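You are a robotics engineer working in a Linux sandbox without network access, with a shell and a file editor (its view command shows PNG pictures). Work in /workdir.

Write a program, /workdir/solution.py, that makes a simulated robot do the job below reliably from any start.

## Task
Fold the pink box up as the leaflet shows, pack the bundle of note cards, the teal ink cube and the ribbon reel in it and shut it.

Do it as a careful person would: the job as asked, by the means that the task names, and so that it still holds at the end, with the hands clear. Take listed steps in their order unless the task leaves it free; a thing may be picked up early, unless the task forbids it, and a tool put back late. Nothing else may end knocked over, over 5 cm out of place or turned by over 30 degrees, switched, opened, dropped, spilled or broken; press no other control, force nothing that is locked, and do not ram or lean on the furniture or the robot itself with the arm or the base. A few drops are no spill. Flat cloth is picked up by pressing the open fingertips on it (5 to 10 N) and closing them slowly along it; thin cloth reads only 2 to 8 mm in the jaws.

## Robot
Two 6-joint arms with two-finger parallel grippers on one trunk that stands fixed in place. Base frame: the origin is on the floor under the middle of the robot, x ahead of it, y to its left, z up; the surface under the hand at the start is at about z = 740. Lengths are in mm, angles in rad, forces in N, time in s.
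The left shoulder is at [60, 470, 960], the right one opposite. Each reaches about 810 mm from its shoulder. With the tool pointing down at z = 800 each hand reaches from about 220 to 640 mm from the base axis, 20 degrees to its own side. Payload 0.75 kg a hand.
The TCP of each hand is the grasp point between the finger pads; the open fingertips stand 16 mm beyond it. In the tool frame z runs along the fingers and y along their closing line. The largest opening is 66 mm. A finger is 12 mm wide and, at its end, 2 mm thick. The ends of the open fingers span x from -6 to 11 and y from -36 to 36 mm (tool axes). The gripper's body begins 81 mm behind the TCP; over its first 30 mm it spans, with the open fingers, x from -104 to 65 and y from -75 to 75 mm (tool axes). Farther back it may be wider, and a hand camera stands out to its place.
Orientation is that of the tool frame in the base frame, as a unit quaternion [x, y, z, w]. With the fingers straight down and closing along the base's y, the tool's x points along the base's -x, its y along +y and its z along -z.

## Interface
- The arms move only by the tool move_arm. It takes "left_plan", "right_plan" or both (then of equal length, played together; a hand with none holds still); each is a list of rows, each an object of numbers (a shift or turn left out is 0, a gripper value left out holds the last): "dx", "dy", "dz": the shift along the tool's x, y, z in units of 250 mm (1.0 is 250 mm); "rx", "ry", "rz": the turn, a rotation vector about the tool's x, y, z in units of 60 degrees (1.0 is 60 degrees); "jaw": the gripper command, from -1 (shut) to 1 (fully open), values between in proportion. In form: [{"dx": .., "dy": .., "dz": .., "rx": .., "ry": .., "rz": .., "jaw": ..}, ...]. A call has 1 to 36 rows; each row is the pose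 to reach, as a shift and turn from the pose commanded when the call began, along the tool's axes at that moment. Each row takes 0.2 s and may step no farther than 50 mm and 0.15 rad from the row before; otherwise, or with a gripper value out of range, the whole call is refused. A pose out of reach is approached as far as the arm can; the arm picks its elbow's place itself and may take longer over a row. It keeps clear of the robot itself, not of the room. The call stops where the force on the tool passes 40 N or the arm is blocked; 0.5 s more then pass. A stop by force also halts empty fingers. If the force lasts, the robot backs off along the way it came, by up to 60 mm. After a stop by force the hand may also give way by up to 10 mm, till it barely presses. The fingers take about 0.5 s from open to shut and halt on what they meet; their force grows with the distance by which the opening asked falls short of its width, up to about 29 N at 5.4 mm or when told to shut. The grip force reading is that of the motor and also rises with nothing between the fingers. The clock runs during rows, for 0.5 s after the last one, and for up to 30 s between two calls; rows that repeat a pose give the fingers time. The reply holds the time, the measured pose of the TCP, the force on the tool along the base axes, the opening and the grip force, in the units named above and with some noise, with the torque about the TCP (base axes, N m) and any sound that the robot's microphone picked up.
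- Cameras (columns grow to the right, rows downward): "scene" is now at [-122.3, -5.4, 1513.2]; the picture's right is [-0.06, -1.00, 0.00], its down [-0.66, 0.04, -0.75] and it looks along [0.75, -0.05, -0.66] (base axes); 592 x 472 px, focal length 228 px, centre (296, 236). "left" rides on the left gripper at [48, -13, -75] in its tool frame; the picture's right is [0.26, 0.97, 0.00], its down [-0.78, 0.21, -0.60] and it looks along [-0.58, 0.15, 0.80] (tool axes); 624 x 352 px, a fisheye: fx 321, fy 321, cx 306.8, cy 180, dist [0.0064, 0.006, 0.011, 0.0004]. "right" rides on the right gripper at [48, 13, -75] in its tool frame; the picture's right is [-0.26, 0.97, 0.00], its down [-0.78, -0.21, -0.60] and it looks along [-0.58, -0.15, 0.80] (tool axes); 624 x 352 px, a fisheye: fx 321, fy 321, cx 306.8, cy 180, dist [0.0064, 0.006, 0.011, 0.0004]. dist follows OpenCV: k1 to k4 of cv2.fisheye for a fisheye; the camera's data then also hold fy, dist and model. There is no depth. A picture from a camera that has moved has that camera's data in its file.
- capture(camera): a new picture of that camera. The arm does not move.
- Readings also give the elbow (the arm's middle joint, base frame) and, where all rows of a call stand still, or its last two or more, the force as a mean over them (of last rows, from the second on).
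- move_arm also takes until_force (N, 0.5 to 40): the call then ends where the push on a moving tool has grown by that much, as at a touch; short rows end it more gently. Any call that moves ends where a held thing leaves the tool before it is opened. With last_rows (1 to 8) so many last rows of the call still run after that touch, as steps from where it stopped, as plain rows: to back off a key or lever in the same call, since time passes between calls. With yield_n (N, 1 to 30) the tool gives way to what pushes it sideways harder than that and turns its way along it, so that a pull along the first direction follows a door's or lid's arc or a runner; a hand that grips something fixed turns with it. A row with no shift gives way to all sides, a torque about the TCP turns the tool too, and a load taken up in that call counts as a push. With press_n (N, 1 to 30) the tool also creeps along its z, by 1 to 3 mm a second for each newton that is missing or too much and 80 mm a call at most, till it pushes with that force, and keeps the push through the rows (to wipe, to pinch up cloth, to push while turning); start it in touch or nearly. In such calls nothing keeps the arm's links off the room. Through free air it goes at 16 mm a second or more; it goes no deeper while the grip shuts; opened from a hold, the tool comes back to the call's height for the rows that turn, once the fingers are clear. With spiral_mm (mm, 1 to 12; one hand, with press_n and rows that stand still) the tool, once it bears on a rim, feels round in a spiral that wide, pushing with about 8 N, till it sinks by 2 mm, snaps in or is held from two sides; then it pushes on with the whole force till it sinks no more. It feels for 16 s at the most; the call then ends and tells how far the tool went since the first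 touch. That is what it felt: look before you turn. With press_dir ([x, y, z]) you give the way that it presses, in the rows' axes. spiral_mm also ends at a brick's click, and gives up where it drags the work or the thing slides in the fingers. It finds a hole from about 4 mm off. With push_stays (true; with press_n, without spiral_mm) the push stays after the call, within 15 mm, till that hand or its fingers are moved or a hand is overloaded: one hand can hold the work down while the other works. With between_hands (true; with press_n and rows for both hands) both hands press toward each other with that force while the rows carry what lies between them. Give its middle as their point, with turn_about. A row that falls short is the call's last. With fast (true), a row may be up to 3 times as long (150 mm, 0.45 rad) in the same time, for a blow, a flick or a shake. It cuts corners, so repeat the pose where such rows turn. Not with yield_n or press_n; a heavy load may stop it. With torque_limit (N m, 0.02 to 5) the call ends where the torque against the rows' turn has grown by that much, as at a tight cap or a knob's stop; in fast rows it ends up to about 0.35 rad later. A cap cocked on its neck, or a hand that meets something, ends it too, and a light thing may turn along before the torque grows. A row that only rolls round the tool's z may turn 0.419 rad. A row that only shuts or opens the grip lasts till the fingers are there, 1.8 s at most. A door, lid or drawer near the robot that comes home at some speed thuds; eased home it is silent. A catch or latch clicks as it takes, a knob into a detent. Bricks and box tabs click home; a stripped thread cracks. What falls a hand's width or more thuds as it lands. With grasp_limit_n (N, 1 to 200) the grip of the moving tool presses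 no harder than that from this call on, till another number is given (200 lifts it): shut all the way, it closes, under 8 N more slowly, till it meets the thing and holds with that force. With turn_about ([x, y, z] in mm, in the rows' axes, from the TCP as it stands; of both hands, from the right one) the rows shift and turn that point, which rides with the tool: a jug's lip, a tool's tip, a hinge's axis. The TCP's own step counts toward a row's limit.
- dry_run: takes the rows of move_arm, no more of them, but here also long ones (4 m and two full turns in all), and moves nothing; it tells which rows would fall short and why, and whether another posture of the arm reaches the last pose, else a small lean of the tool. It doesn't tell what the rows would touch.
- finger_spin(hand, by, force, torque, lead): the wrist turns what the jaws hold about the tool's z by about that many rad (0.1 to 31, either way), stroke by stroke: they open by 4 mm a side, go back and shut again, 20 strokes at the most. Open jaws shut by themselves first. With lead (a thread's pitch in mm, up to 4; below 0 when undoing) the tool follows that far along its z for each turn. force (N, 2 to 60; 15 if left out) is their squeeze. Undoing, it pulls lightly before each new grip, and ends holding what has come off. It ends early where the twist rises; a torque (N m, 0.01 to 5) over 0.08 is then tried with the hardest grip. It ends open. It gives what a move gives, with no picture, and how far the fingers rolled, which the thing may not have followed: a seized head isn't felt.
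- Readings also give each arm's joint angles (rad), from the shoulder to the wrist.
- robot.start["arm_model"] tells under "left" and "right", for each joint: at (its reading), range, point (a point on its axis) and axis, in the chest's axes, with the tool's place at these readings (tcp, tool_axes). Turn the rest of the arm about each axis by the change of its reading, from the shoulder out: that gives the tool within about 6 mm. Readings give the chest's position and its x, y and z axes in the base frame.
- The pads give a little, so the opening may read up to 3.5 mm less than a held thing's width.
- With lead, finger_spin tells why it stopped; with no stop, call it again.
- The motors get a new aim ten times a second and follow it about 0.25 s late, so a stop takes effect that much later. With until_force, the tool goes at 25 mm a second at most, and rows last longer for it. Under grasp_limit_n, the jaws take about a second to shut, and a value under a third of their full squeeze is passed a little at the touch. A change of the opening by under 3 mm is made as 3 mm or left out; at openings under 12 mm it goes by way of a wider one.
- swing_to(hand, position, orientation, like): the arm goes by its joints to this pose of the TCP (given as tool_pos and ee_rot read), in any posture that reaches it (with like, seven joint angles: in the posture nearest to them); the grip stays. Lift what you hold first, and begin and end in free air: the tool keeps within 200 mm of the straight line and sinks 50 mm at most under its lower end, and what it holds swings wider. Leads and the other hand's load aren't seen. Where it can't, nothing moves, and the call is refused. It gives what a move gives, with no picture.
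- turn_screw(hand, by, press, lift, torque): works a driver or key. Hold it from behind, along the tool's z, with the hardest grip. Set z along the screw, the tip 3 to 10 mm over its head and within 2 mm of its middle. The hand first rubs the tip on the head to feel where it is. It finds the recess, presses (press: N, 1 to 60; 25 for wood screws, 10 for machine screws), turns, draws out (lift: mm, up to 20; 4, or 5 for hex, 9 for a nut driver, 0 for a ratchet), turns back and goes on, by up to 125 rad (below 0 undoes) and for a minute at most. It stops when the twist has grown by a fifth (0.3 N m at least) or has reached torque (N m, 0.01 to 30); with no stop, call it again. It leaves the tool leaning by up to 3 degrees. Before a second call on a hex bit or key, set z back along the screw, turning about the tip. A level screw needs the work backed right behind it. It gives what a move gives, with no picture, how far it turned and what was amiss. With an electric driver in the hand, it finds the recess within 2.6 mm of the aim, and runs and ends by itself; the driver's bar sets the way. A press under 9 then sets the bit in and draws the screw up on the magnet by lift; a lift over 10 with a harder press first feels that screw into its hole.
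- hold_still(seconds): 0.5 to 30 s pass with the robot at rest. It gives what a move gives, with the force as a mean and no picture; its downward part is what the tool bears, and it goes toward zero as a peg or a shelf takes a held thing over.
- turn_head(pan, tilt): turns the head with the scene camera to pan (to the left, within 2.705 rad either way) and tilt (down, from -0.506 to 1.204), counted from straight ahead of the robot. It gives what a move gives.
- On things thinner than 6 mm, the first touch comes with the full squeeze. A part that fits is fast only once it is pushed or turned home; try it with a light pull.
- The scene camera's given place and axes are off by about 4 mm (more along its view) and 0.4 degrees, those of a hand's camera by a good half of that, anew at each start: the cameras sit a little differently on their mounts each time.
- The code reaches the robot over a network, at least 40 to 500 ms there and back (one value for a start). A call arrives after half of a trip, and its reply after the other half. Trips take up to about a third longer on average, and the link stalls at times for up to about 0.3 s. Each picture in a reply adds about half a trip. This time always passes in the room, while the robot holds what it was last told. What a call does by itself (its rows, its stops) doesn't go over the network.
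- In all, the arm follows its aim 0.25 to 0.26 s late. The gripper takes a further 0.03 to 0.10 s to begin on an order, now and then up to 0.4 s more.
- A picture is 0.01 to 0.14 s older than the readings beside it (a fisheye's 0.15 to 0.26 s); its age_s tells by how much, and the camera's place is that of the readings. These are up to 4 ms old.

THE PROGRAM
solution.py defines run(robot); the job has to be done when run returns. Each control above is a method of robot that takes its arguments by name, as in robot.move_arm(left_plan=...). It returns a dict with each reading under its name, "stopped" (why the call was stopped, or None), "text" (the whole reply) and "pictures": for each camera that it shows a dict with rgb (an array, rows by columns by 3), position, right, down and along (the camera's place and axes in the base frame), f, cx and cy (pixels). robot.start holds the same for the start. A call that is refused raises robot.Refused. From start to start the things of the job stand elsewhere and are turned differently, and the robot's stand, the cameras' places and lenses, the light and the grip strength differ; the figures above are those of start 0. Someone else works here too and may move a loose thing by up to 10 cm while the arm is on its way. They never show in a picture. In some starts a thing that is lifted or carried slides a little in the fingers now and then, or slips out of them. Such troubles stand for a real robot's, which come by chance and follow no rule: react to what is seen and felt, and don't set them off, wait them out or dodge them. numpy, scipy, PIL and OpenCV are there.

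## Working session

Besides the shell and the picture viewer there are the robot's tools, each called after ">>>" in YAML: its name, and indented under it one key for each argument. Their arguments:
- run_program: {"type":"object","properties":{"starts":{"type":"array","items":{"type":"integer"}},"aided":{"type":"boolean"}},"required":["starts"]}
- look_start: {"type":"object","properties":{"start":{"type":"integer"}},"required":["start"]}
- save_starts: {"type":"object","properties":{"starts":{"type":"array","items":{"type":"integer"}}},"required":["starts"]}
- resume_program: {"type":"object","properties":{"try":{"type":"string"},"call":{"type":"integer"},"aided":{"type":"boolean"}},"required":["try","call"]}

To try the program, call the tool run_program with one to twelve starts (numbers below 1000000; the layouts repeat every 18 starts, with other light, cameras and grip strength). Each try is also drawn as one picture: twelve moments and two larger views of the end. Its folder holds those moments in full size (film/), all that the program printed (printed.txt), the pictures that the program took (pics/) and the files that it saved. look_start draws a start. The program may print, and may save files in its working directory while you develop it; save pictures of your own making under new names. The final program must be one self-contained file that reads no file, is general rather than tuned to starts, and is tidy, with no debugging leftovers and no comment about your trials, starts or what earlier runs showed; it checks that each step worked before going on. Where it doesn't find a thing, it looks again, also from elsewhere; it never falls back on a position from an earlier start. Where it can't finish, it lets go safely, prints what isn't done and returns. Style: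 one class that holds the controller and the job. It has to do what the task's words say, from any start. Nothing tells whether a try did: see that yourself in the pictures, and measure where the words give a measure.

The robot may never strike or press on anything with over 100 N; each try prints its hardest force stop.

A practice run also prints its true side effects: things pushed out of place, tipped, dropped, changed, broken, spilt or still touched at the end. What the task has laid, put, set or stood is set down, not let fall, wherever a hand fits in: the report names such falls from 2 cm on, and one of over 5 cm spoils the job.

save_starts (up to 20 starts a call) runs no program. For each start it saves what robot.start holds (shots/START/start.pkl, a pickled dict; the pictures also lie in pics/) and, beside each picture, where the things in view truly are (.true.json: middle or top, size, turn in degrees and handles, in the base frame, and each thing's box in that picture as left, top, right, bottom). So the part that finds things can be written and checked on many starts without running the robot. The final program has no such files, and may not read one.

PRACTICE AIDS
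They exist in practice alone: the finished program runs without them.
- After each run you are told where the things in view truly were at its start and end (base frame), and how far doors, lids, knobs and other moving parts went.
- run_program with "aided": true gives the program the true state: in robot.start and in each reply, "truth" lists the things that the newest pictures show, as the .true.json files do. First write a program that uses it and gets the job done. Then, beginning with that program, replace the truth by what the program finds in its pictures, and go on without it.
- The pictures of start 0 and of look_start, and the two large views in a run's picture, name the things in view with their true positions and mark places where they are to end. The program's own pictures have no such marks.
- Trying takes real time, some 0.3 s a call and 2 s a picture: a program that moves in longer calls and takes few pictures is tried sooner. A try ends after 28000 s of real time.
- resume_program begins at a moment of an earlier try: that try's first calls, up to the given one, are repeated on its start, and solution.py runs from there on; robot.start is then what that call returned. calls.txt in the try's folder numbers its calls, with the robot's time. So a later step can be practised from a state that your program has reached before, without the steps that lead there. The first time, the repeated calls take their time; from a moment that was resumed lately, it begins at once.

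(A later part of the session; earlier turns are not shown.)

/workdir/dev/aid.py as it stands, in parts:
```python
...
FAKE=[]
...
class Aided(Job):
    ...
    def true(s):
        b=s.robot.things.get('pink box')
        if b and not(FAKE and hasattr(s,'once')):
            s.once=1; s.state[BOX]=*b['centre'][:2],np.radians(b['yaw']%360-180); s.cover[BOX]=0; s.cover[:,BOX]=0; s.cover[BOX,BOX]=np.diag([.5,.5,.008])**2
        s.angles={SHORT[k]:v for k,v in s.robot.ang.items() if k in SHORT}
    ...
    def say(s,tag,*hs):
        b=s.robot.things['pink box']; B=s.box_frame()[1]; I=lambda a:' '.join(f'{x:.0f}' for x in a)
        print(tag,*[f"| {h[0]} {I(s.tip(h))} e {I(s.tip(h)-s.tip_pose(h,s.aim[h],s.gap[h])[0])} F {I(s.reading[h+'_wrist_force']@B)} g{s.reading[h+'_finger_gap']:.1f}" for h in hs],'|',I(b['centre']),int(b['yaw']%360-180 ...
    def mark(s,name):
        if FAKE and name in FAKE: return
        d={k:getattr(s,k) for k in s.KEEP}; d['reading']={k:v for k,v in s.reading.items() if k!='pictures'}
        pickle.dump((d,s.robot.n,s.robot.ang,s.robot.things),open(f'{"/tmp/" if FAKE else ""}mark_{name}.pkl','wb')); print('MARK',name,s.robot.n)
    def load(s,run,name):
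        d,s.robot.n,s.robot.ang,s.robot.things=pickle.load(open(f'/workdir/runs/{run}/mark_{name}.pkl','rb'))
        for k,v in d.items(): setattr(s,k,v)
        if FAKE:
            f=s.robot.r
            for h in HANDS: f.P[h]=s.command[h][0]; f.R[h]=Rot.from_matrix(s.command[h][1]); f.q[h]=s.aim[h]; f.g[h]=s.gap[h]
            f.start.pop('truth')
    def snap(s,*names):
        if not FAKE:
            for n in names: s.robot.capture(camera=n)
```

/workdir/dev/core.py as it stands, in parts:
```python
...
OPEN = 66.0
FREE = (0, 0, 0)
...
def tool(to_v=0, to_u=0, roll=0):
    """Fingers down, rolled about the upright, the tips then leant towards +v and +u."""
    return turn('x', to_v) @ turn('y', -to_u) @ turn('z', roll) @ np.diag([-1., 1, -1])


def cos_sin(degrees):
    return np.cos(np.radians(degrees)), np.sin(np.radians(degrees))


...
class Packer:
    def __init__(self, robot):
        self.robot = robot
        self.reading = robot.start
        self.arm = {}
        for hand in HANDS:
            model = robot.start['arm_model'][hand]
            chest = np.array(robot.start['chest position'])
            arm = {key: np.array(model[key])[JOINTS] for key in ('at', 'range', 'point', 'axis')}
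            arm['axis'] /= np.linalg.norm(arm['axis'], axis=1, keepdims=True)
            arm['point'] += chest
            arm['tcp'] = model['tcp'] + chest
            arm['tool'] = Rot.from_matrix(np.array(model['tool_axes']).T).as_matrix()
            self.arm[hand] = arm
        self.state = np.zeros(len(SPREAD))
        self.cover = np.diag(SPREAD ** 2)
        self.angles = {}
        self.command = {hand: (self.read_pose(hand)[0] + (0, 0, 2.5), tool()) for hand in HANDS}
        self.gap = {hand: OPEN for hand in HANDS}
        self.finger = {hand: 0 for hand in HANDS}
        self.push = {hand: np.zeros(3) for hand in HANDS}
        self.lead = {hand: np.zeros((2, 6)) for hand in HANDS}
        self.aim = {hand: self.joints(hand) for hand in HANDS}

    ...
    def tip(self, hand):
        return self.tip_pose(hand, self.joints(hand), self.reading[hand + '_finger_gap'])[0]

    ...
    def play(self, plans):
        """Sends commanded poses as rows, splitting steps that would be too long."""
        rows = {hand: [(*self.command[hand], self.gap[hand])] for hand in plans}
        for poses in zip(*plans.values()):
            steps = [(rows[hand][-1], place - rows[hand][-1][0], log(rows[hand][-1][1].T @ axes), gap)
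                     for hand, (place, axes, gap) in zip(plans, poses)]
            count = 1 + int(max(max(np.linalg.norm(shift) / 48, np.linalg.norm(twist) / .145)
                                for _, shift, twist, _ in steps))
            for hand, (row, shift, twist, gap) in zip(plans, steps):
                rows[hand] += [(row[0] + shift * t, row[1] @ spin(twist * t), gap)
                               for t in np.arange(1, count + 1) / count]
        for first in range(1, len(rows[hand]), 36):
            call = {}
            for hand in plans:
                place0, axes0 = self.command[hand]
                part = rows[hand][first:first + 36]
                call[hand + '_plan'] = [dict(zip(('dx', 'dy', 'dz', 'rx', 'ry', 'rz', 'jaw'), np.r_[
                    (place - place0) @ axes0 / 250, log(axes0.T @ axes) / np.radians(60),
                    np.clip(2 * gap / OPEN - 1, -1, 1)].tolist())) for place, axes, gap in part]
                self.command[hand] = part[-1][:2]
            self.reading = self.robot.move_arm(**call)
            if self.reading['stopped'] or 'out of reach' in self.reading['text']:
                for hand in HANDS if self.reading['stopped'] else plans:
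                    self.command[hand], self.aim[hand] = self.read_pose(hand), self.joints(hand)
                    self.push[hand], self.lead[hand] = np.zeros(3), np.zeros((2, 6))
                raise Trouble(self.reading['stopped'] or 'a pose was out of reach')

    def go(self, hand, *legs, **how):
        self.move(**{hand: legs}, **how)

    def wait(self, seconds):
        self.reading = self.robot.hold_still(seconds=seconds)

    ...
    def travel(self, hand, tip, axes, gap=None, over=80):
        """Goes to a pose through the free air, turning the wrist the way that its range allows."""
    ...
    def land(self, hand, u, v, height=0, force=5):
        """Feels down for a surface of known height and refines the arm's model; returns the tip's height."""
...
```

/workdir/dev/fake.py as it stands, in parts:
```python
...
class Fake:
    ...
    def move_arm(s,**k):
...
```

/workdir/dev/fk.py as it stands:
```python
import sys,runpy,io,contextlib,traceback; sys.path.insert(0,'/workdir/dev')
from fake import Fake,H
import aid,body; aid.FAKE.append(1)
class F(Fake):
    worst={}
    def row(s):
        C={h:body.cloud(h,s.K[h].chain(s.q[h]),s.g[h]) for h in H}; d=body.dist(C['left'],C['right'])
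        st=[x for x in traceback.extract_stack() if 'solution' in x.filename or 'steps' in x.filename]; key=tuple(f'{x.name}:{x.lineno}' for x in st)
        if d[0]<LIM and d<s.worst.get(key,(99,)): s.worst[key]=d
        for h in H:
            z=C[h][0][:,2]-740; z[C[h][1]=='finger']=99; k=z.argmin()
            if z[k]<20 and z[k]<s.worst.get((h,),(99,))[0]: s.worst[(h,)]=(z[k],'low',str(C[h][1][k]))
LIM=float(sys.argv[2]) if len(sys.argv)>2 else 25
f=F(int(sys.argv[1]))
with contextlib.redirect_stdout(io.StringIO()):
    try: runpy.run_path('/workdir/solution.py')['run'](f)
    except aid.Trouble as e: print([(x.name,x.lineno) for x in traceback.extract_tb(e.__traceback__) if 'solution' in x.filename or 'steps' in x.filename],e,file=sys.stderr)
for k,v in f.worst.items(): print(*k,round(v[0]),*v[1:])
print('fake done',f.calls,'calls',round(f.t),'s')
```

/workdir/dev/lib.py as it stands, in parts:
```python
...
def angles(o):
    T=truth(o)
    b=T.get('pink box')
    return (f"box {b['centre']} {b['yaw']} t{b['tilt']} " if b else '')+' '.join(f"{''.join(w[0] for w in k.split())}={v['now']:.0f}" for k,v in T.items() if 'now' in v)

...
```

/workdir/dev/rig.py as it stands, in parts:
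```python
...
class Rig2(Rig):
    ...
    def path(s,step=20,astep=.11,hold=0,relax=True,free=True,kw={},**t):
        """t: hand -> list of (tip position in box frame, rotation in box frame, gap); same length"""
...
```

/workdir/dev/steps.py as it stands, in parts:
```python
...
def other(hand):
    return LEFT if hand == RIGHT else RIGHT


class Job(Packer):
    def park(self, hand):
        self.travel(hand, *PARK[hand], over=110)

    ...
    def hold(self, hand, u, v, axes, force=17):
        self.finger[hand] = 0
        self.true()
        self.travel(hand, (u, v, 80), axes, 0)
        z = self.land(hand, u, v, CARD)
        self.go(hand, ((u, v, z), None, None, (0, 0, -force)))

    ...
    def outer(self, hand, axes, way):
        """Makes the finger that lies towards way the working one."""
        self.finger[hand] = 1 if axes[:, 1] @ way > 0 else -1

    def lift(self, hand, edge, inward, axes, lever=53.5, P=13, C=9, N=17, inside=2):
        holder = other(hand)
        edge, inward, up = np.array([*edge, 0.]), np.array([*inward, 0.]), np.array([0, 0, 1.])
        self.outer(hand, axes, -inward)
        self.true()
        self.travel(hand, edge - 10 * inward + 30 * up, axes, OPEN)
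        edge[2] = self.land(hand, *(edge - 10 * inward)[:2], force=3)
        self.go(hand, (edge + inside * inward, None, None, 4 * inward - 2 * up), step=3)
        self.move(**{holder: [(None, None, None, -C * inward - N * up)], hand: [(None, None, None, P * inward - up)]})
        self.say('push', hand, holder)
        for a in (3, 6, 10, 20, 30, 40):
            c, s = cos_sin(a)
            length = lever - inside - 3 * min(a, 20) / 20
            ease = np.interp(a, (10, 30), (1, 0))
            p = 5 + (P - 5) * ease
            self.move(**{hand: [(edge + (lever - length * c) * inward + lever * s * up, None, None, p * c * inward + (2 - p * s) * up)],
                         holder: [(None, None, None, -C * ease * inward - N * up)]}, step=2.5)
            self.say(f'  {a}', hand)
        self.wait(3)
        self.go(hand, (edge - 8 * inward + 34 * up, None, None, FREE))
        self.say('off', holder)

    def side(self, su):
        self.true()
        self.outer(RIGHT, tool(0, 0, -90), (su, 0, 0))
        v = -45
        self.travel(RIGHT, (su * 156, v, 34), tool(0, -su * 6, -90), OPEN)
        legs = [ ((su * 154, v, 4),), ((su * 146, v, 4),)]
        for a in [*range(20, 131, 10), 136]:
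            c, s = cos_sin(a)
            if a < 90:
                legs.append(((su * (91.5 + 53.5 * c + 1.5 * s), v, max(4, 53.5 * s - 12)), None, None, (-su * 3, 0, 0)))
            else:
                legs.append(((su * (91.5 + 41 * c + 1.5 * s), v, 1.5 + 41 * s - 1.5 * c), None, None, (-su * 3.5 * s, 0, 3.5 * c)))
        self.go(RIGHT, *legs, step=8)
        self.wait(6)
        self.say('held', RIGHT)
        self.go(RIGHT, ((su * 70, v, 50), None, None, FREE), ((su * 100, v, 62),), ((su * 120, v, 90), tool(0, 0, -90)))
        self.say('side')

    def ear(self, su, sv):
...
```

>>> run_program:
  starts: [5]
  aided: true

```text
start 5: the program ran to its end; ended at 425 s after 146 calls; force stops 0; side effects: none; picture: runs/040_start5/film.png
truly, at the start (base frame, mm): pink box middle [409.0, -114.0, 741.0], turned -176.0 degrees; bundle of note cards middle [460.0, 163.0, 757.0], turned -86.0 degrees; pink box inside top [409.0, -116.0, 743.0], turned -176.0 degrees; teal ink cube middle [369.0, 157.0, 757.0], turned -86.0 degrees; ribbon reel middle [293.0, 151.0, 757.0], turned -86.0 degrees; order board middle [383.0, 158.0, 744.0], turned -86.0 degrees; folded yellow t-shirt middle [381.0, 411.0, 792.0], turned -90.0 degrees; pink box inner wall middle [398.0, 53.0, 741.0], turned to -0.0 degrees (shut 90.0, open 0.0); folded yellow t-shirt middle [387.0, 405.0, 771.0], turned -89.0 degrees; pink box wall top middle [400.0, 23.0, 741.0], turned to -0.0 degrees (shut 90.0, open 0.0); pink box right side middle [291.0, -122.0, 741.0], turned to 0.0 degrees (shut 90.0, open 0.0); pink box right front ear middle [284.0, -15.0, 741.0], turned to -0.0 degrees (shut 90.0, open 0.0); folded yellow t-shirt middle [390.0, 409.0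, 750.0], turned -91.0 degrees; pink box front wall middle [402.0, -6.0, 741.0], turned to -0.0 degrees (shut 90.0, open 0.0); pink box right back ear middle [298.0, -230.0, 741.0], turned to 0.0 degrees (shut 90.0, open 0.0); pink box left front ear middle [520.0, 1.0, 741.0], turned to -0.0 degrees (shut 90.0, open 0.0)
truly, at the end (base frame, mm): pink box middle [410.0, -179.0, 742.0], turned 178.0 degrees; bundle of note cards middle [460.0, 163.0, 757.0], turned -86.0 degrees; pink box inside top [410.0, -180.0, 743.0], turned 178.0 degrees; teal ink cube middle [369.0, 157.0, 757.0], turned -86.0 degrees; ribbon reel middle [293.0, 151.0, 757.0], turned -86.0 degrees; pink box lid flap middle [399.0, -488.0, 742.0], turned to 0.0 degrees (shut 90.0, open 0.0); order board middle [383.0, 158.0, 744.0], turned -86.0 degrees; pink box lid middle [402.0, -390.0, 742.0], turned to 0.0 degrees (shut 90.0, open 0.0); pink box left lid wing middle [509.0, -397.0, 742.0], turned to 0.0 degrees (shut 90.0, open 0.0); pink box right lid wing middle [295.0, -389.0, 742.0], turned to 0.1 degrees (shut 90.0, open 0.0); pink box inner wall middle [416.0, -11.0, 742.0], turned to 0.1 degrees (shut 90.0, open 0.0); pink box back wall middle [406.0, -287.0, 742.0], turned to -0.0 degrees (shut 90.0, open 0.0); pink box wall top middle [415.0, -41.0, 742.0], turned to -0.1 degrees (shut 90.0, open 0.0); pink box front wall middle [414.0, -70.0, 742.0], turned to 0.0 degrees (shut 90.0, open 0.0); pink box left back ear middle [524.0, -290.0, 742.0], turned to -0.0 degrees (shut 90.0, open 0.0); pink box leaflet middle [673.0, -376.0, 873.0], turned -100.0 degrees
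truly, parts that move: pink box inner wall turns from 90 (shut) to 0 (open) degrees: -0 at the start, -0 to 0.2 on the way, 0.1 at the end; pink box wall top turns from 90 (shut) to 0 (open) degrees: -0 at the start, -0.2 to -0 on the way, -0.1 at the end; pink box right side turns from 90 (shut) to 0 (open) degrees: 0 at the start, 0 to 11.8 on the way, -0 at the end; pink box right front ear turns from 90 (shut) to 0 (open) degrees: -0 at the start, -0 to -0 on the way, -0 at the end; pink box front wall turns from 90 (shut) to 0 (open) degrees: -0 at the start, -0 to 0.1 on the way, 0 at the end; pink box right back ear turns from 90 (shut) to 0 (open) degrees: 0 at the start, 0 to 0.1 on the way, 0 at the end; pink box left front ear turns from 90 (shut) to 0 (open) degrees: -0 at the start, -0 to 0.1 on the way, -0 at the end; pink box lid turns from 90 (shut) to 0 (open) degrees: 0 at the start, 0 to 0 on the way, 0 at the end
43 31 1 e -0 1 -0 F 15 0 6 g66.0 | l -27 51 5 e -2 1 -1 F -11 3 15 g0.0 | 406 -179 741 1  
  3 | r 143 31 6 e 0 1 2 F 16 0 -8 g66.0 | 406 -179 741 1  ls=5
  6 | r 142 30 9 e 0 0 2 F 31 9 -7 g66.0 | 406 -179 741 1  ls=8
  10 | r 141 31 11 e 1 1 -0 F 29 10 -7 g66.0 | 405 -179 741 0  ls=10
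  20 | r 138 29 17 e 1 -1 -3 F 27 10 -9 g66.0 | 403 -179 741 0  ls=16
  30 | r 128 35 25 e -6 5 -3 F 20 12 -6 g66.0 | 402 -179 741 0  
  40 | r 124 33 33 e -4 3 -3 F 21 12 -5 g66.0 | 402 -179 741 0  
off | l -24 52 5 e 1 2 -0 F -1 5 13 g0.0 | 402 -179 741 0  
[land r -0.2] [land l 1.0] push | l -146 49 2 e -3 -1 -0 F -20 10 9 g66.0 | r 19 28 5 e -0 -1 -0 F 1 -4 14 g0.0 | 403 -179 741 0  
  3 | l -145 50 3 e -2 -0 -2 F -10 -13 -7 g66.0 | 404 -180 741 -1  
  6 | l -140 51 6 e 2 1 -2 F -4 -24 -6 g66.0 | 408 -180 741 -1  rs=4
  10 | l -139 52 8 e 2 2 -4 F -8 -14 -7 g66.0 | 409 -180 741 -2  rs=6
  20 | l -138 53 13 e -1 3 -8 F -12 7 -7 g66.0 | 410 -180 741 -2  rs=12
  30 | l -120 55 28 e 14 5 -2 F 0 -1 -7 g65.6 | 410 -180 741 -2  
  40 | l -118 54 35 e 11 4 -2 F -3 6 -7 g65.6 | 410 -180 741 -2  
off | r 20 27 5 e 1 -2 -0 F 8 5 10 g0.0 | 410 -180 741 -2  
[land l -1.6] held | r 59 -43 31 e -4 2 0 F 9 5 -3 g65.6 | 410 -180 741 -2  
side | 410 -180 741 -2  
held | r -62 -44 29 e 1 1 -2 F -5 -4 4 g65.6 | 409 -179 741 -2  
side | 409 -179 741 -2  
MARK sides 98
grip | r 93 -115 27 e 1 1 1 F 2 1 -0 g4.1 | 409 -179 741 -2  
    | r 67 -106 28 e 1 -1 1 F 1 0 -2 g4.1 | 409 -179 741 -2  
    | r 54 -79 25 e -1 -1 -2 F -3 -2 -2 g4.1 | 409 -179 741 -2  
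    | r 73 -45 26 e -1 0 -0 F 3 2 -2 g4.1 | 409 -179 741 -2  
ear | 409 -179 741 -2  
grip | r -94 -115 27 e -1 1 2 F -1 -0 -2 g4.1 | 409 -179 741 -2  
    | r -67 -106 26 e -1 -1 -1 F -0 1 -1 g4.1 | 409 -179 741 -2  
    | r -54 -81 27 e 1 -2 -0 F -2 -4 -1 g4.1 | 409 -179 741 -2  
    | r -73 -46 26 e 1 -0 -0 F -2 -2 -2 g4.1 | 409 -179 741 -2  
ear | 409 -179 741 -2  
grip | r 93 115 24 e -0 -1 -2 F 0 2 -3 g4.8 | 409 -179 742 -2  
    | r 66 104 22 e 0 -0 -4 F 17 14 -2 g4.8 | 409 -179 742 -2  
    | r 55 77 28 e -0 -1 1 F -11 -10 -1 g4.8 | 409 -179 742 -2  
    | r 73 46 26 e -1 1 -1 F 5 4 -1 g4.8 | 409 -179 742 -2  
ear | 409 -179 742 -2  
[land l -1.6] grip | r -94 113 25 e -1 -3 -0 F 5 4 -3 g4.8 | 410 -179 742 -2  
    | r -68 104 26 e -2 -1 -1 F -1 -0 -2 g4.8 | 410 -179 742 -2  
    | r -54 80 27 e 1 2 -0 F 7 9 -2 g4.8 | 410 -179 742 -2  
    | r -74 46 27 e -1 1 1 F 2 4 -2 g4.8 | 410 -179 742 -2  
ear | 410 -179 742 -2  
MARK ears 140
```

```bash
cd /workdir; cat $(ls -d runs/* | tail -1)/printed.txt | head -24
```

```text
[land l -1.7] [land r -4.5] MARK cal 42
[land l 0.3] [land r 1.3] push | r 143 31 1 e -0 1 -0 F 15 0 6 g66.0 | l -27 51 5 e -2 1 -1 F -11 3 15 g0.0 | 406 -179 741 1  
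  3 | r 143 31 6 e 0 1 2 F 16 0 -8 g66.0 | 406 -179 741 1  ls=5
  6 | r 142 30 9 e 0 0 2 F 31 9 -7 g66.0 | 406 -179 741 1  ls=8
  10 | r 141 31 11 e 1 1 -0 F 29 10 -7 g66.0 | 405 -179 741 0  ls=10
  20 | r 138 29 17 e 1 -1 -3 F 27 10 -9 g66.0 | 403 -179 741 0  ls=16
  30 | r 128 35 25 e -6 5 -3 F 20 12 -6 g66.0 | 402 -179 741 0  
  40 | r 124 33 33 e -4 3 -3 F 21 12 -5 g66.0 | 402 -179 741 0  
off | l -24 52 5 e 1 2 -0 F -1 5 13 g0.0 | 402 -179 741 0  
[land r -0.2] [land l 1.0] push | l -146 49 2 e -3 -1 -0 F -20 10 9 g66.0 | r 19 28 5 e -0 -1 -0 F 1 -4 14 g0.0 | 403 -179 741 0  
  3 | l -145 50 3 e -2 -0 -2 F -10 -13 -7 g66.0 | 404 -180 741 -1  
  6 | l -140 51 6 e 2 1 -2 F -4 -24 -6 g66.0 | 408 -180 741 -1  rs=4
  10 | l -139 52 8 e 2 2 -4 F -8 -14 -7 g66.0 | 409 -180 741 -2  rs=6
  20 | l -138 53 13 e -1 3 -8 F -12 7 -7 g66.0 | 410 -180 741 -2  rs=12
  30 | l -120 55 28 e 14 5 -2 F 0 -1 -7 g65.6 | 410 -180 741 -2  
  40 | l -118 54 35 e 11 4 -2 F -3 6 -7 g65.6 | 410 -180 741 -2  
off | r 20 27 5 e 1 -2 -0 F 8 5 10 g0.0 | 410 -180 741 -2  
[land l -1.6] held | r 59 -43 31 e -4 2 0 F 9 5 -3 g65.6 | 410 -180 741 -2  
side | 410 -180 741 -2  
held | r -62 -44 29 e 1 1 -2 F -5 -4 4 g65.6 | 409 -179 741 -2  
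side | 409 -179 741 -2  
MARK sides 98
grip | r 93 -115 27 e 1 1 1 F 2 1 -0 g4.1 | 409 -179 741 -2  
    | r 67 -106 28 e 1 -1 1 F 1 0 -2 g4.1 | 409 -179 741 -2  
```

```bash
cd /workdir/dev; python3 - <<'E'
s=open('core.py').read()
s=s.replace("        self.finger = {hand: 0 for hand in HANDS}\n","        self.finger = {hand: 0 for hand in HANDS}\n        self.squeeze = {hand: 0 for hand in HANDS}\n")
s=s.replace("np.clip(2 * gap / OPEN - 1, -1, 1)].tolist()","-1 if self.squeeze[hand] else np.clip(2 * gap / OPEN - 1, -1, 1)].tolist()")
s=s.replace("self.robot.move_arm(**call)","self.robot.move_arm(**call, grasp_limit_n=max(self.squeeze[hand] for hand in plans) or 200)")
open('core.py','w').write(s)
s=open('steps.py').read()
a=s.index("    def lift("); b=s.index("    def side(")
s=s[:a]+'''    def lift(self, hand, edge, inward, axes, height=30, grip=6, P=11, C=6, N=17):
        holder = other(hand)
        edge, inward, up = np.array([*edge, 0.]), np.array([*inward, 0.]), np.array([0, 0, 1.])
        self.outer(hand, axes, -inward)
        self.true()
        self.travel(hand, edge - 10 * inward + 30 * up, axes, OPEN)
        edge[2] = self.land(hand, *(edge - 8 * inward)[:2], force=3)
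        self.go(holder, (None, None, None, -C * inward - N * up))
        self.go(hand, (edge - 4 * inward, None, None, 2 * inward - 2 * up), step=3)
        self.squeeze[hand] = grip
        self.go(hand, (None, None, None, P * inward - 2 * up), dwell=6)
        self.say('push', hand, holder)
        for h in (height / 3, height):
            self.go(hand, (edge - 4 * inward + h * up, None, None, P * inward + (2 - P * h / 53) * up), step=2.5)
            self.say(f'  {h}', hand)
        self.wait(4)
        self.say(f'  held', hand)
        self.squeeze[hand] = 0
        self.go(hand, (edge - 10 * inward + height * up, None, None, FREE), dwell=3)
        self.go(holder, (None, None, None, -N * up))
        self.say('off', holder)

'''+s[b:]
open('steps.py','w').write(s)
E
cat > ../solution.py <<'E'
import sys; sys.path.insert(0,'/workdir/dev')
from aid import *
L,R=HANDS
def run(robot):
    g=Aided(robot); g.load('040_start5','cal')
    g.hold(L,-25,50,tool(-25,20,-180))
    g.lift(R,(145,30),(-1,0),tool(10,-6,-100))
    g.park(L)
    g.hold(R,20,30,tool(15,-20,-60))
    g.lift(L,(-145,50),(1,0),tool(-20,6,-105))
    g.park(R); g.true()
    if min(g.angles.get(('side',s),20) for s in (1,-1))<8 and not FAKE: return
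    g.hold(L,0,170,tool(-28,10,90))
    g.side(1); g.side(-1); g.mark('sides')
    g.ear(1,-1); g.ear(-1,-1); g.ear(1,1)
    g.park(R); g.hold(L,70,180,tool(-30,0,90))
    g.ear(-1,1); g.mark('ears')
    g.park(L); g.park(R); g.snap('scene')
E
cd ..; python3 dev/fk.py 5
```

```text
right 20 low bracket
run:15 ear:121 19 eye rail
run:15 ear:122 20 eye rail
left 5 low bracket
fake done 97 calls 268 s
```

>>> resume_program:
  try: "040_start5"
  call: 42
  aided: true

```text
start 5: the program ran to its end; ended at 196 s after 37 calls; force stops 0; side effects: none; picture: runs/041_start5/film.png
truly, at the start (base frame, mm): pink box middle [409.0, -114.0, 741.0], turned -176.0 degrees; bundle of note cards middle [460.0, 163.0, 757.0], turned -86.0 degrees; pink box inside top [409.0, -116.0, 743.0], turned -176.0 degrees; teal ink cube middle [369.0, 157.0, 757.0], turned -86.0 degrees; ribbon reel middle [293.0, 151.0, 757.0], turned -86.0 degrees; order board middle [383.0, 158.0, 744.0], turned -86.0 degrees; folded yellow t-shirt middle [381.0, 411.0, 792.0], turned -90.0 degrees; pink box inner wall middle [398.0, 53.0, 741.0], turned to -0.0 degrees (shut 90.0, open 0.0); folded yellow t-shirt middle [387.0, 405.0, 771.0], turned -89.0 degrees; pink box wall top middle [400.0, 23.0, 741.0], turned to -0.0 degrees (shut 90.0, open 0.0); pink box right side middle [291.0, -122.0, 741.0], turned to 0.0 degrees (shut 90.0, open 0.0); pink box right front ear middle [284.0, -15.0, 741.0], turned to -0.0 degrees (shut 90.0, open 0.0); folded yellow t-shirt middle [390.0, 409.0, 750.0], turned -91.0 degrees; pink box front wall middle [402.0, -6.0, 741.0], turned to -0.0 degrees (shut 90.0, open 0.0); pink box right back ear middle [298.0, -230.0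, 741.0], turned to 0.0 degrees (shut 90.0, open 0.0); pink box left front ear middle [520.0, 1.0, 741.0], turned to -0.0 degrees (shut 90.0, open 0.0)
truly, at the end (base frame, mm): pink box middle [407.0, -179.0, 741.0], turned 179.0 degrees; bundle of note cards middle [460.0, 163.0, 757.0], turned -86.0 degrees; pink box inside top [407.0, -180.0, 743.0], turned 179.0 degrees; teal ink cube middle [369.0, 157.0, 757.0], turned -86.0 degrees; ribbon reel middle [293.0, 151.0, 757.0], turned -86.0 degrees; pink box right side middle [289.0, -176.0, 744.0], turned to 5.5 degrees (shut 90.0, open 0.0); pink box right front ear middle [291.0, -68.0, 744.0], turned to 0.0 degrees (shut 90.0, open 0.0); pink box front wall middle [409.0, -70.0, 742.0], turned to 0.0 degrees (shut 90.0, open 0.0); pink box right back ear middle [286.0, -283.0, 744.0], turned to 0.1 degrees (shut 90.0, open 0.0); pink box wall top middle [410.0, -40.0, 742.0], turned to -0.1 degrees (shut 90.0, open 0.0); pink box inner wall middle [411.0, -11.0, 742.0], turned to 0.1 degrees (shut 90.0, open 0.0); pink box back wall middle [404.0, -287.0, 742.0], turned to 0.0 degrees (shut 90.0, open 0.0); pink box lid flap middle [400.0, -488.0, 742.0], turned to 0.1 degrees (shut 90.0, open 0.0); pink box lid middle [402.0, -390.0, 741.0], turned to -0.0 degrees (shut 90.0, open 0.0); pink box left lid wing middle [509.0, -396.0, 742.0], turned to 0.1 degrees (shut 90.0, open 0.0); pink box left side middle [525.0, -181.0, 742.0], turned to 0.3 degrees (shut 90.0, open 0.0)
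truly, parts that move: pink box inner wall turns from 90 (shut) to 0 (open) degrees: -0 at the start, -0 to 0.2 on the way, 0.1 at the end; pink box wall top turns from 90 (shut) to 0 (open) degrees: -0 at the start, -0.2 to -0 on the way, -0.1 at the end; pink box right side turns from 90 (shut) to 0 (open) degrees: 0 at the start, 0 to 20.5 on the way, 5.5 at the end; pink box right front ear turns from 90 (shut) to 0 (open) degrees: -0 at the start, -0 to -0 on the way, 0 at the end; pink box front wall turns from 90 (shut) to 0 (open) degrees: -0 at the start, -0 to 0.1 on the way, 0 at the end; pink box right back ear turns from 90 (shut) to 0 (open) degrees: 0 at the start, 0 to 0.1 on the way, 0.1 at the end; pink box left front ear turns from 90 (shut) to 0 (open) degrees: -0 at the start, -0 to 0.1 on the way, 0.1 at the end; pink box lid turns from 90 (shut) to 0 (open) degrees: 0 at the start, 0 to 0 on the way, -0 at the end
[land l 0.4] [land r 1.1] push | r 144 32 3 e -5 2 1 F 17 3 1 g57.8 | l -24 51 5 e 1 1 -0 F 0 -12 15 g0.0 | 408 -179 741 1  
  10.0 | r 143 31 11 e -6 1 -0 F 15 3 -7 g58.1 | 407 -180 741 0  ls=10
  30 | r 120 41 22 e -29 11 -10 F 15 9 -7 g38.1 | 407 -180 741 0  
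  held | r 101 43 28 e -48 13 -3 F -3 -2 -5 g0.0 | 407 -180 741 0  
off | l -24 51 5 e 1 1 -0 F -3 7 14 g0.0 | 407 -179 741 0  
[land r -0.1] [land l 1.0] push | l -147 50 2 e 2 0 -0 F -18 14 8 g61.5 | r 19 28 5 e -1 -2 -0 F 3 -1 16 g0.0 | 407 -179 741 0  
  10.0 | l -146 53 8 e 3 3 -4 F -1 -28 -8 g61.5 | 407 -179 741 0  rs=6
  30 | l -143 56 19 e 6 6 -14 F -4 -14 -9 g61.2 | 407 -178 741 -1  rs=18
  held | l -142 55 21 e 7 5 -12 F -5 -12 -8 g61.2 | 407 -179 741 -1  rs=20
off | r 19 28 5 e -1 -2 -0 F 1 1 15 g0.0 | 407 -179 741 -1  rs=6
```

```bash
cd /workdir; cat $(ls -d runs/* | tail -1)/printed.txt | head -14
```

```text
[land l 0.4] [land r 1.1] push | r 144 32 3 e -5 2 1 F 17 3 1 g57.8 | l -24 51 5 e 1 1 -0 F 0 -12 15 g0.0 | 408 -179 741 1  
  10.0 | r 143 31 11 e -6 1 -0 F 15 3 -7 g58.1 | 407 -180 741 0  ls=10
  30 | r 120 41 22 e -29 11 -10 F 15 9 -7 g38.1 | 407 -180 741 0  
  held | r 101 43 28 e -48 13 -3 F -3 -2 -5 g0.0 | 407 -180 741 0  
off | l -24 51 5 e 1 1 -0 F -3 7 14 g0.0 | 407 -179 741 0  
[land r -0.1] [land l 1.0] push | l -147 50 2 e 2 0 -0 F -18 14 8 g61.5 | r 19 28 5 e -1 -2 -0 F 3 -1 16 g0.0 | 407 -179 741 0  
  10.0 | l -146 53 8 e 3 3 -4 F -1 -28 -8 g61.5 | 407 -179 741 0  rs=6
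  30 | l -143 56 19 e 6 6 -14 F -4 -14 -9 g61.2 | 407 -178 741 -1  rs=18
  held | l -142 55 21 e 7 5 -12 F -5 -12 -8 g61.2 | 407 -179 741 -1  rs=20
off | r 19 28 5 e -1 -2 -0 F 1 1 15 g0.0 | 407 -179 741 -1  rs=6
```

```bash
cd /workdir/dev; python3 - <<'E'
s=open('steps.py').read()
a=s.index("    def lift("); b=s.index("    def side(")
s=s[:a]+'''    def lift(self, hand, edge, inward, axes, lever=53.5, first=14, second=55, N=17):
        holder = other(hand)
        inward, up = np.array([*inward, 0.]), np.array([0, 0, 1.])
        self.outer(hand, axes, -inward)
        for top, force in ((np.degrees(np.arcsin(first / lever)), 12), (second, 8)):
            self.true()
            start = np.array([*edge, 0.])
            self.travel(hand, start - 12 * inward + 25 * up, axes, OPEN, over=80 if force == 12 else 15)
            start[2] = self.land(hand, *(start - 9 * inward)[:2], force=3)
            self.go(holder, (None, None, None, (4 - force) * inward - N * up))
            self.go(hand, (start + 2 * inward, None, None, 4 * inward - 2 * up), (None, None, None, force * inward - up), step=3)

            def arc(a):
                c, s = cos_sin(a)
                push = np.interp(a, (25, 45), (force, 2))
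                return (start + (lever - (lever - 2 - min(a, 40) / 10) * c) * inward + lever * s * up, None, None,
                        push * (c * inward - s * up) + 3 * (c * up + s * inward))

            self.go(hand, *map(arc, np.linspace(0, top, 7)[1:]), step=2.5)
            self.say('  up', hand)
            lag = arc(top)[0][2] - self.tip(hand)[2]
            if lag > 1.5 and force == 12:
                self.go(hand, (arc(top)[0] + min(lag, 8) * up,), step=2.5)
                self.say('  more', hand)
            self.wait(4)
            self.go(holder, (None, None, None, -N * up))
            self.go(hand, (start - 12 * inward + self.tip(hand)[2] * up, None, None, FREE), step=6)
            self.say('off')

'''+s[b:]
open('steps.py','w').write(s)
E
cd ..; sed -i 's/tool(10,-6,-100)/tool(10,-10,-100)/; s/tool(-20,6,-105)/tool(-20,12,-105)/' solution.py; python3 dev/fk.py 5
```

```text
right 17 low bracket
run:15 ear:128 18 eye rail
run:15 ear:129 19 eye rail
left 4 low bracket
fake done 111 calls 292 s
```

>>> resume_program:
  try: "040_start5"
  call: 42
  aided: true

```text
start 5: the program crashed; ended at 277 s after 64 calls; force stops 0; side effects: order box inner is still touched; picture: runs/042_start5/film.png
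truly, at the start (base frame, mm): pink box middle [409.0, -114.0, 741.0], turned -176.0 degrees; bundle of note cards middle [460.0, 163.0, 757.0], turned -86.0 degrees; pink box inside top [409.0, -116.0, 743.0], turned -176.0 degrees; teal ink cube middle [369.0, 157.0, 757.0], turned -86.0 degrees; ribbon reel middle [293.0, 151.0, 757.0], turned -86.0 degrees; order board middle [383.0, 158.0, 744.0], turned -86.0 degrees; folded yellow t-shirt middle [381.0, 411.0, 792.0], turned -90.0 degrees; pink box inner wall middle [398.0, 53.0, 741.0], turned to -0.0 degrees (shut 90.0, open 0.0); folded yellow t-shirt middle [387.0, 405.0, 771.0], turned -89.0 degrees; pink box wall top middle [400.0, 23.0, 741.0], turned to -0.0 degrees (shut 90.0, open 0.0); pink box right side middle [291.0, -122.0, 741.0], turned to 0.0 degrees (shut 90.0, open 0.0); pink box right front ear middle [284.0, -15.0, 741.0], turned to -0.0 degrees (shut 90.0, open 0.0); folded yellow t-shirt middle [390.0, 409.0, 750.0], turned -91.0 degrees; pink box front wall middle [402.0, -6.0, 741.0], turned to -0.0 degrees (shut 90.0, open 0.0); pink box right back ear middle [298.0, -230.0, 741.0], turned to 0.0 degrees (shut 90.0, open 0.0); pink box left front ear middle [520.0, 1.0, 741.0], turned to -0.0 degrees (shut 90.0, open 0.0)
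truly, at the end (base frame, mm): pink box middle [363.0, -173.0, 742.0], turned 166.0 degrees; bundle of note cards middle [460.0, 163.0, 757.0], turned -86.0 degrees; pink box inside top [363.0, -175.0, 743.0], turned 166.0 degrees; teal ink cube middle [369.0, 157.0, 757.0], turned -86.0 degrees; ribbon reel middle [293.0, 151.0, 757.0], turned -86.0 degrees; pink box inner wall middle [404.0, -10.0, 741.0], turned to 0.1 degrees (shut 90.0, open 0.0); pink box wall top middle [396.0, -39.0, 741.0], turned to -0.0 degrees (shut 90.0, open 0.0); pink box front wall middle [389.0, -68.0, 742.0], turned to -0.1 degrees (shut 90.0, open 0.0); pink box right side middle [249.0, -145.0, 748.0], turned to 13.1 degrees (shut 90.0, open 0.0); pink box right back ear middle [224.0, -249.0, 748.0], turned to 0.1 degrees (shut 90.0, open 0.0); pink box left front ear middle [499.0, -96.0, 756.0], turned to 0.1 degrees (shut 90.0, open 0.0); pink box right front ear middle [275.0, -40.0, 748.0], turned to 0.4 degrees (shut 90.0, open 0.0); order board middle [383.0, 158.0, 744.0], turned -86.0 degrees; pink box back wall middle [337.0, -278.0, 742.0], turned to 0.2 degrees (shut 90.0, open 0.0); pink box right lid wing middle [207.0, -355.0, 742.0], turned to 0.2 degrees (shut 90.0, open 0.0); pink box left side middle [474.0, -200.0, 756.0], turned to 33.5 degrees (shut 90.0, open 0.0)
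truly, parts that move: pink box inner wall turns from 90 (shut) to 0 (open) degrees: -0 at the start, -0 to 0.2 on the way, 0.1 at the end; pink box wall top turns from 90 (shut) to 0 (open) degrees: -0 at the start, -0.1 to -0 on the way, -0 at the end; pink box right side turns from 90 (shut) to 0 (open) degrees: 0 at the start, 0 to 15.5 on the way, 13.1 at the end; pink box right front ear turns from 90 (shut) to 0 (open) degrees: -0 at the start, -0 to 0.4 on the way, 0.4 at the end; pink box front wall turns from 90 (shut) to 0 (open) degrees: -0 at the start, -0.1 to 0.3 on the way, -0.1 at the end; pink box right back ear turns from 90 (shut) to 0 (open) degrees: 0 at the start, 0 to 0.2 on the way, 0.1 at the end; pink box left front ear turns from 90 (shut) to 0 (open) degrees: -0 at the start, -0 to 0.1 on the way, 0.1 at the end; pink box lid flap turns from 90 (shut) to 0 (open) degrees: 0.1 at the start, 0.1 to 0.1 on the way, 0.1 at the end
[land l 0.2] [land r 1.1]   up | r 142 30 20 e 3 0 4 F 29 7 -6 g66.0 | 408 -179 741 0  ls=20
off | 406 -178 741 1  ls=7
[land r 0.8]   up | r 118 32 44 e -1 2 -1 F 25 12 -7 g66.0 | 406 -179 741 1  ls=60
off | 406 -179 741 1  ls=33
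[land r -0.3] [land l 1.2]   up | l -145 50 14 e -5 -0 -3 F -17 4 -8 g66.0 | 407 -179 741 1  rs=12 ls=33
  more | l -144 51 15 e -4 1 -4 F -10 -15 -8 g66.0 | 407 -178 741 0  rs=14 ls=33
off | 410 -179 741 -1  ls=33
[land l 0.9]   up | l -109 54 46 e 10 4 -0 F -13 27 1 g65.6 | 410 -180 741 0  rs=13 ls=33
off | 410 -180 741 0  rs=13 ls=33
[land l -1.3] held | r 64 -47 34 e 1 -2 3 F 10 3 -4 g66.0 | 366 -173 742 -13  rs=13 ls=60
side | 363 -173 742 -14  rs=13 ls=34
  !! 106 right hand out of reach, approached as far as the arm can: row 11 (row 11: the arm would meet the robot's body; short by 8.0 mm and 0.0 rad)
Traceback (most recent call last):
  File "solution.py", line 14, in run
    g.side(1); g.side(-1); g.mark('sides')
               ~~~~~~^^^^
  File "/workdir/dev/steps.py", line 92, in side
    self.travel(RIGHT, (su * 156, v, 34), tool(0, -su * 6, -90), OPEN)
    ~~~~~~~~~~~^^^^^^^^^^^^^^^^^^^^^^^^^^^^^^^^^^^^^^^^^^^^^^^^^^^^^^^
  File "/workdir/dev/core.py", line 317, in travel
    self.go(hand, *legs, (tip, axes), step=35, dwell=2)
    ~~~~~~~^^^^^^^^^^^^^^^^^^^^^^^^^^^^^^^^^^^^^^^^^^^^
  File "/workdir/dev/core.py", line 287, in go
    self.move(**{hand: legs}, **how)
    ~~~~~~~~~^^^^^^^^^^^^^^^^^^^^^^^
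  File "/workdir/dev/core.py", line 253, in move
    self.play(plans)
    ~~~~~~~~~^^^^^^^
  File "/workdir/dev/core.py", line 284, in play
    raise Trouble(self.reading['stopped'] or 'a pose was out of reach')
core.Trouble: a pose was out of reach
```

```bash
cd /workdir; cat $(ls -d runs/* | tail -1)/printed.txt | head -12
```

```text
[land l 0.2] [land r 1.1]   up | r 142 30 20 e 3 0 4 F 29 7 -6 g66.0 | 408 -179 741 0  ls=20
off | 406 -178 741 1  ls=7
[land r 0.8]   up | r 118 32 44 e -1 2 -1 F 25 12 -7 g66.0 | 406 -179 741 1  ls=60
off | 406 -179 741 1  ls=33
[land r -0.3] [land l 1.2]   up | l -145 50 14 e -5 -0 -3 F -17 4 -8 g66.0 | 407 -179 741 1  rs=12 ls=33
  more | l -144 51 15 e -4 1 -4 F -10 -15 -8 g66.0 | 407 -178 741 0  rs=14 ls=33
off | 410 -179 741 -1  ls=33
[land l 0.9]   up | l -109 54 46 e 10 4 -0 F -13 27 1 g65.6 | 410 -180 741 0  rs=13 ls=33
off | 410 -180 741 0  rs=13 ls=33
[land l -1.3] held | r 64 -47 34 e 1 -2 3 F 10 3 -4 g66.0 | 366 -173 742 -13  rs=13 ls=60
side | 363 -173 742 -14  rs=13 ls=34
  !! 106 right hand out of reach, approached as far as the arm can: row 11 (row 11: the arm would meet the robot's body; short by 8.0 mm and 0.0 rad)
```

```bash
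cd /workdir; cat > solution.py <<'E'
import sys; sys.path.insert(0,'/workdir/dev')
from aid import *
L,R=HANDS
def probe(g,hand,su,v,axes,P):
    holder=other(hand); inward=np.array([-su,0,0.]); up=np.array([0,0,1.]); g.outer(hand,axes,-inward); g.true()
    start=np.array([su*145,v,0.]); g.travel(hand,start-12*inward+25*up,axes,OPEN)
    start[2]=g.land(hand,*(start-9*inward)[:2],force=3); print(start[2])
    g.go(holder,(None,None,None,(4-P)*inward-17*up))
    g.go(hand,(start+2*inward,None,None,4*inward-2*up),(None,None,None,P*inward-up),step=3)
    for a in range(4,50,4):
        c,s=cos_sin(a)
        g.go(hand,(start+(53.5-(51.5-min(a,40)/10)*c)*inward+53.5*s*up,None,None,P*(c*inward-s*up)+3*(c*up+s*inward)),step=2.5)
        g.true(); A=g.angles.get(('side',su),0); c,s=cos_sin(A); p=g.tip(hand); x,z=su*p[0]-91.5,p[2]-1.5
        print(a,f'A {A:.1f} radial {x*c+z*s:.1f} off {z*c-x*s:.1f}',p,np.round(g.reading[hand+'_wrist_force']),g.robot.things['pink box']['centre'])
        if A<a/3 and a>12: break
    g.go(holder,(None,None,None,-17*up)); g.go(hand,(start-12*inward+g.tip(hand)[2]*up,None,None,FREE),step=6); g.say('off')
def run(robot):
    g=Aided(robot); g.load('040_start5','cal')
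    g.hold(L,-25,50,tool(-25,20,-180))
    probe(g,R,1,30,tool(10,-10,-100),12)
    g.park(L)
    g.hold(R,20,30,tool(15,-20,-60))
    probe(g,L,-1,50,tool(-20,12,-105),12)
E
python3 dev/fk.py 5
```

```text
fake done 35 calls 74 s
```

>>> resume_program:
  try: "040_start5"
  call: 42
  aided: true

```text
start 5: the program ran to its end; ended at 196 s after 47 calls; force stops 0; side effects: order box is still touched; picture: runs/043_start5/film.png
truly, at the start (base frame, mm): pink box middle [409.0, -114.0, 741.0], turned -176.0 degrees; bundle of note cards middle [460.0, 163.0, 757.0], turned -86.0 degrees; pink box inside top [409.0, -116.0, 743.0], turned -176.0 degrees; teal ink cube middle [369.0, 157.0, 757.0], turned -86.0 degrees; ribbon reel middle [293.0, 151.0, 757.0], turned -86.0 degrees; order board middle [383.0, 158.0, 744.0], turned -86.0 degrees; folded yellow t-shirt middle [381.0, 411.0, 792.0], turned -90.0 degrees; pink box inner wall middle [398.0, 53.0, 741.0], turned to -0.0 degrees (shut 90.0, open 0.0); folded yellow t-shirt middle [387.0, 405.0, 771.0], turned -89.0 degrees; pink box wall top middle [400.0, 23.0, 741.0], turned to -0.0 degrees (shut 90.0, open 0.0); pink box right side middle [291.0, -122.0, 741.0], turned to 0.0 degrees (shut 90.0, open 0.0); pink box right front ear middle [284.0, -15.0, 741.0], turned to -0.0 degrees (shut 90.0, open 0.0); folded yellow t-shirt middle [390.0, 409.0, 750.0], turned -91.0 degrees; pink box front wall middle [402.0, -6.0, 741.0], turned to -0.0 degrees (shut 90.0, open 0.0); pink box right back ear middle [298.0, -230.0, 741.0], turned to 0.0 degrees (shut 90.0, open 0.0); pink box left front ear middle [520.0, 1.0, 741.0], turned to -0.0 degrees (shut 90.0, open 0.0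)
truly, at the end (base frame, mm): pink box middle [428.0, -181.0, 741.0], turned 175.0 degrees; bundle of note cards middle [460.0, 163.0, 757.0], turned -86.0 degrees; pink box inside top [428.0, -183.0, 743.0], turned 175.0 degrees; teal ink cube middle [369.0, 157.0, 757.0], turned -86.0 degrees; ribbon reel middle [293.0, 151.0, 757.0], turned -86.0 degrees; pink box right side middle [310.0, -171.0, 742.0], turned to 0.6 degrees (shut 90.0, open 0.0); pink box right front ear middle [319.0, -64.0, 742.0], turned to 0.1 degrees (shut 90.0, open 0.0); pink box front wall middle [437.0, -73.0, 742.0], turned to 0.1 degrees (shut 90.0, open 0.0); pink box left side middle [543.0, -191.0, 753.0], turned to 25.2 degrees (shut 90.0, open 0.0); pink box wall top middle [440.0, -44.0, 742.0], turned to -0.1 degrees (shut 90.0, open 0.0); pink box back wall middle [419.0, -289.0, 741.0], turned to 0.0 degrees (shut 90.0, open 0.0); pink box left front ear middle [552.0, -84.0, 753.0], turned to 0.1 degrees (shut 90.0, open 0.0); pink box inner wall middle [442.0, -14.0, 742.0], turned to 0.1 degrees (shut 90.0, open 0.0); pink box right back ear middle [301.0, -278.0, 742.0], turned to 0.2 degrees (shut 90.0, open 0.0); pink box left back ear middle [534.0, -298.0, 753.0], turned to 0.0 degrees (shut 90.0, open 0.0); pink box lid middle [410.0, -392.0, 742.0], turned to -0.0 degrees (shut 90.0, open 0.0)
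truly, parts that move: pink box inner wall turns from 90 (shut) to 0 (open) degrees: -0 at the start, -0 to 0.2 on the way, 0.1 at the end; pink box wall top turns from 90 (shut) to 0 (open) degrees: -0 at the start, -0.1 to -0 on the way, -0.1 at the end; pink box right side turns from 90 (shut) to 0 (open) degrees: 0 at the start, 0 to 15.9 on the way, 0.6 at the end; pink box right front ear turns from 90 (shut) to 0 (open) degrees: -0 at the start, -0 to 0.1 on the way, 0.1 at the end; pink box front wall turns from 90 (shut) to 0 (open) degrees: -0 at the start, -0 to 0.1 on the way, 0.1 at the end; pink box right back ear turns from 90 (shut) to 0 (open) degrees: 0 at the start, 0 to 0.2 on the way, 0.2 at the end; pink box left front ear turns from 90 (shut) to 0 (open) degrees: -0 at the start, -0 to 0.1 on the way, 0.1 at the end; pink box lid flap turns from 90 (shut) to 0 (open) degrees: 0.1 at the start, 0.1 to 0.1 on the way, 0.1 at the end
[land l 0.2] [land r 1.1] 1.5356770816448488
4 A 8.8 radial 52.7 off 0.2 [143.6  30.3   9.8] [ 9. -2. -7.] [407.0, -179.0, 741.0]
8 A 10.2 radial 52.7 off 0.2 [143.3  30.   11.1] [19.  2. -9.] [407.0, -179.0, 741.0]
12 A 12.7 radial 52.6 off 0.4 [142.8  30.1  13.5] [32. 10. -8.] [407.0, -179.0, 741.0]
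16 A 18.1 radial 52.9 off 0.3 [141.7  30.1  18.2] [34. 11. -6.] [407.0, -179.0, 741.0]
20 A 22.7 radial 52.9 off 0.2 [140.2  30.1  22. ] [33. 10. -4.] [407.0, -179.0, 741.0]
24 A 26.1 radial 53.0 off 0.3 [139.   30.   25.1] [32. 10. -4.] [407.0, -179.0, 741.0]
28 A 29.8 radial 53.1 off 0.4 [137.4  30.2  28.3] [32. 11. -4.] [407.0, -179.0, 741.0]
32 A 36.0 radial 53.2 off 0.4 [134.3  30.4  33.1] [31.  9. -1.] [407.0, -179.0, 741.0]
36 A 40.1 radial 53.1 off -0.0 [132.2  30.2  35.7] [31. 10.  0.] [407.0, -179.0, 741.0]
40 A 43.4 radial 53.4 off 0.2 [130.2  30.3  38.3] [29.  9.  1.] [407.0, -179.0, 741.0]
44 A 48.6 radial 53.3 off 0.2 [126.6  30.4  41.6] [29. 10.  3.] [407.0, -179.0, 741.0]
48 A 51.1 radial 53.5 off -0.1 [125.2  30.4  43.1] [28.  9.  3.] [407.0, -179.0, 741.0]
off | 407 -179 741 1  ls=25
[land r 0.1] [land l 1.2] 2.716425356253694
4 A 6.3 radial 55.2 off 1.0 [-146.2   50.1    8.5] [-13.   0.  -7.] [410.0, -181.0, 741.0]
8 A 3.0 radial 55.6 off 0.8 [-146.9   47.6    5.2] [-24.  24.   3.] [411.0, -181.0, 741.0]
12 A 8.1 radial 54.3 off 0.9 [-145.2   50.1   10. ] [ -4. -29.  -8.] [413.0, -181.0, 741.0]
16 A 8.7 radial 55.1 off 0.6 [-145.9   49.5   10.4] [-10.  -8.  -9.] [417.0, -181.0, 741.0]
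20 A 13.3 radial 54.3 off 0.5 [-144.2   50.1   14.5] [-17.   7.  -8.] [420.0, -181.0, 741.0]
24 A 14.7 radial 54.6 off 0.5 [-144.2   49.1   15.9] [ -6. -21.  -8.] [423.0, -181.0, 741.0]
28 A 15.9 radial 55.2 off 0.1 [-144.6   48.2   16.8] [ -6. -23.  -8.] [426.0, -181.0, 741.0]
32 A 0.6 radial 14.8 off 22.1 [-106.    65.8   23.8] [-1.  4. -7.] [428.0, -181.0, 741.0]
off | 428 -181 741 -5  ls=25
```

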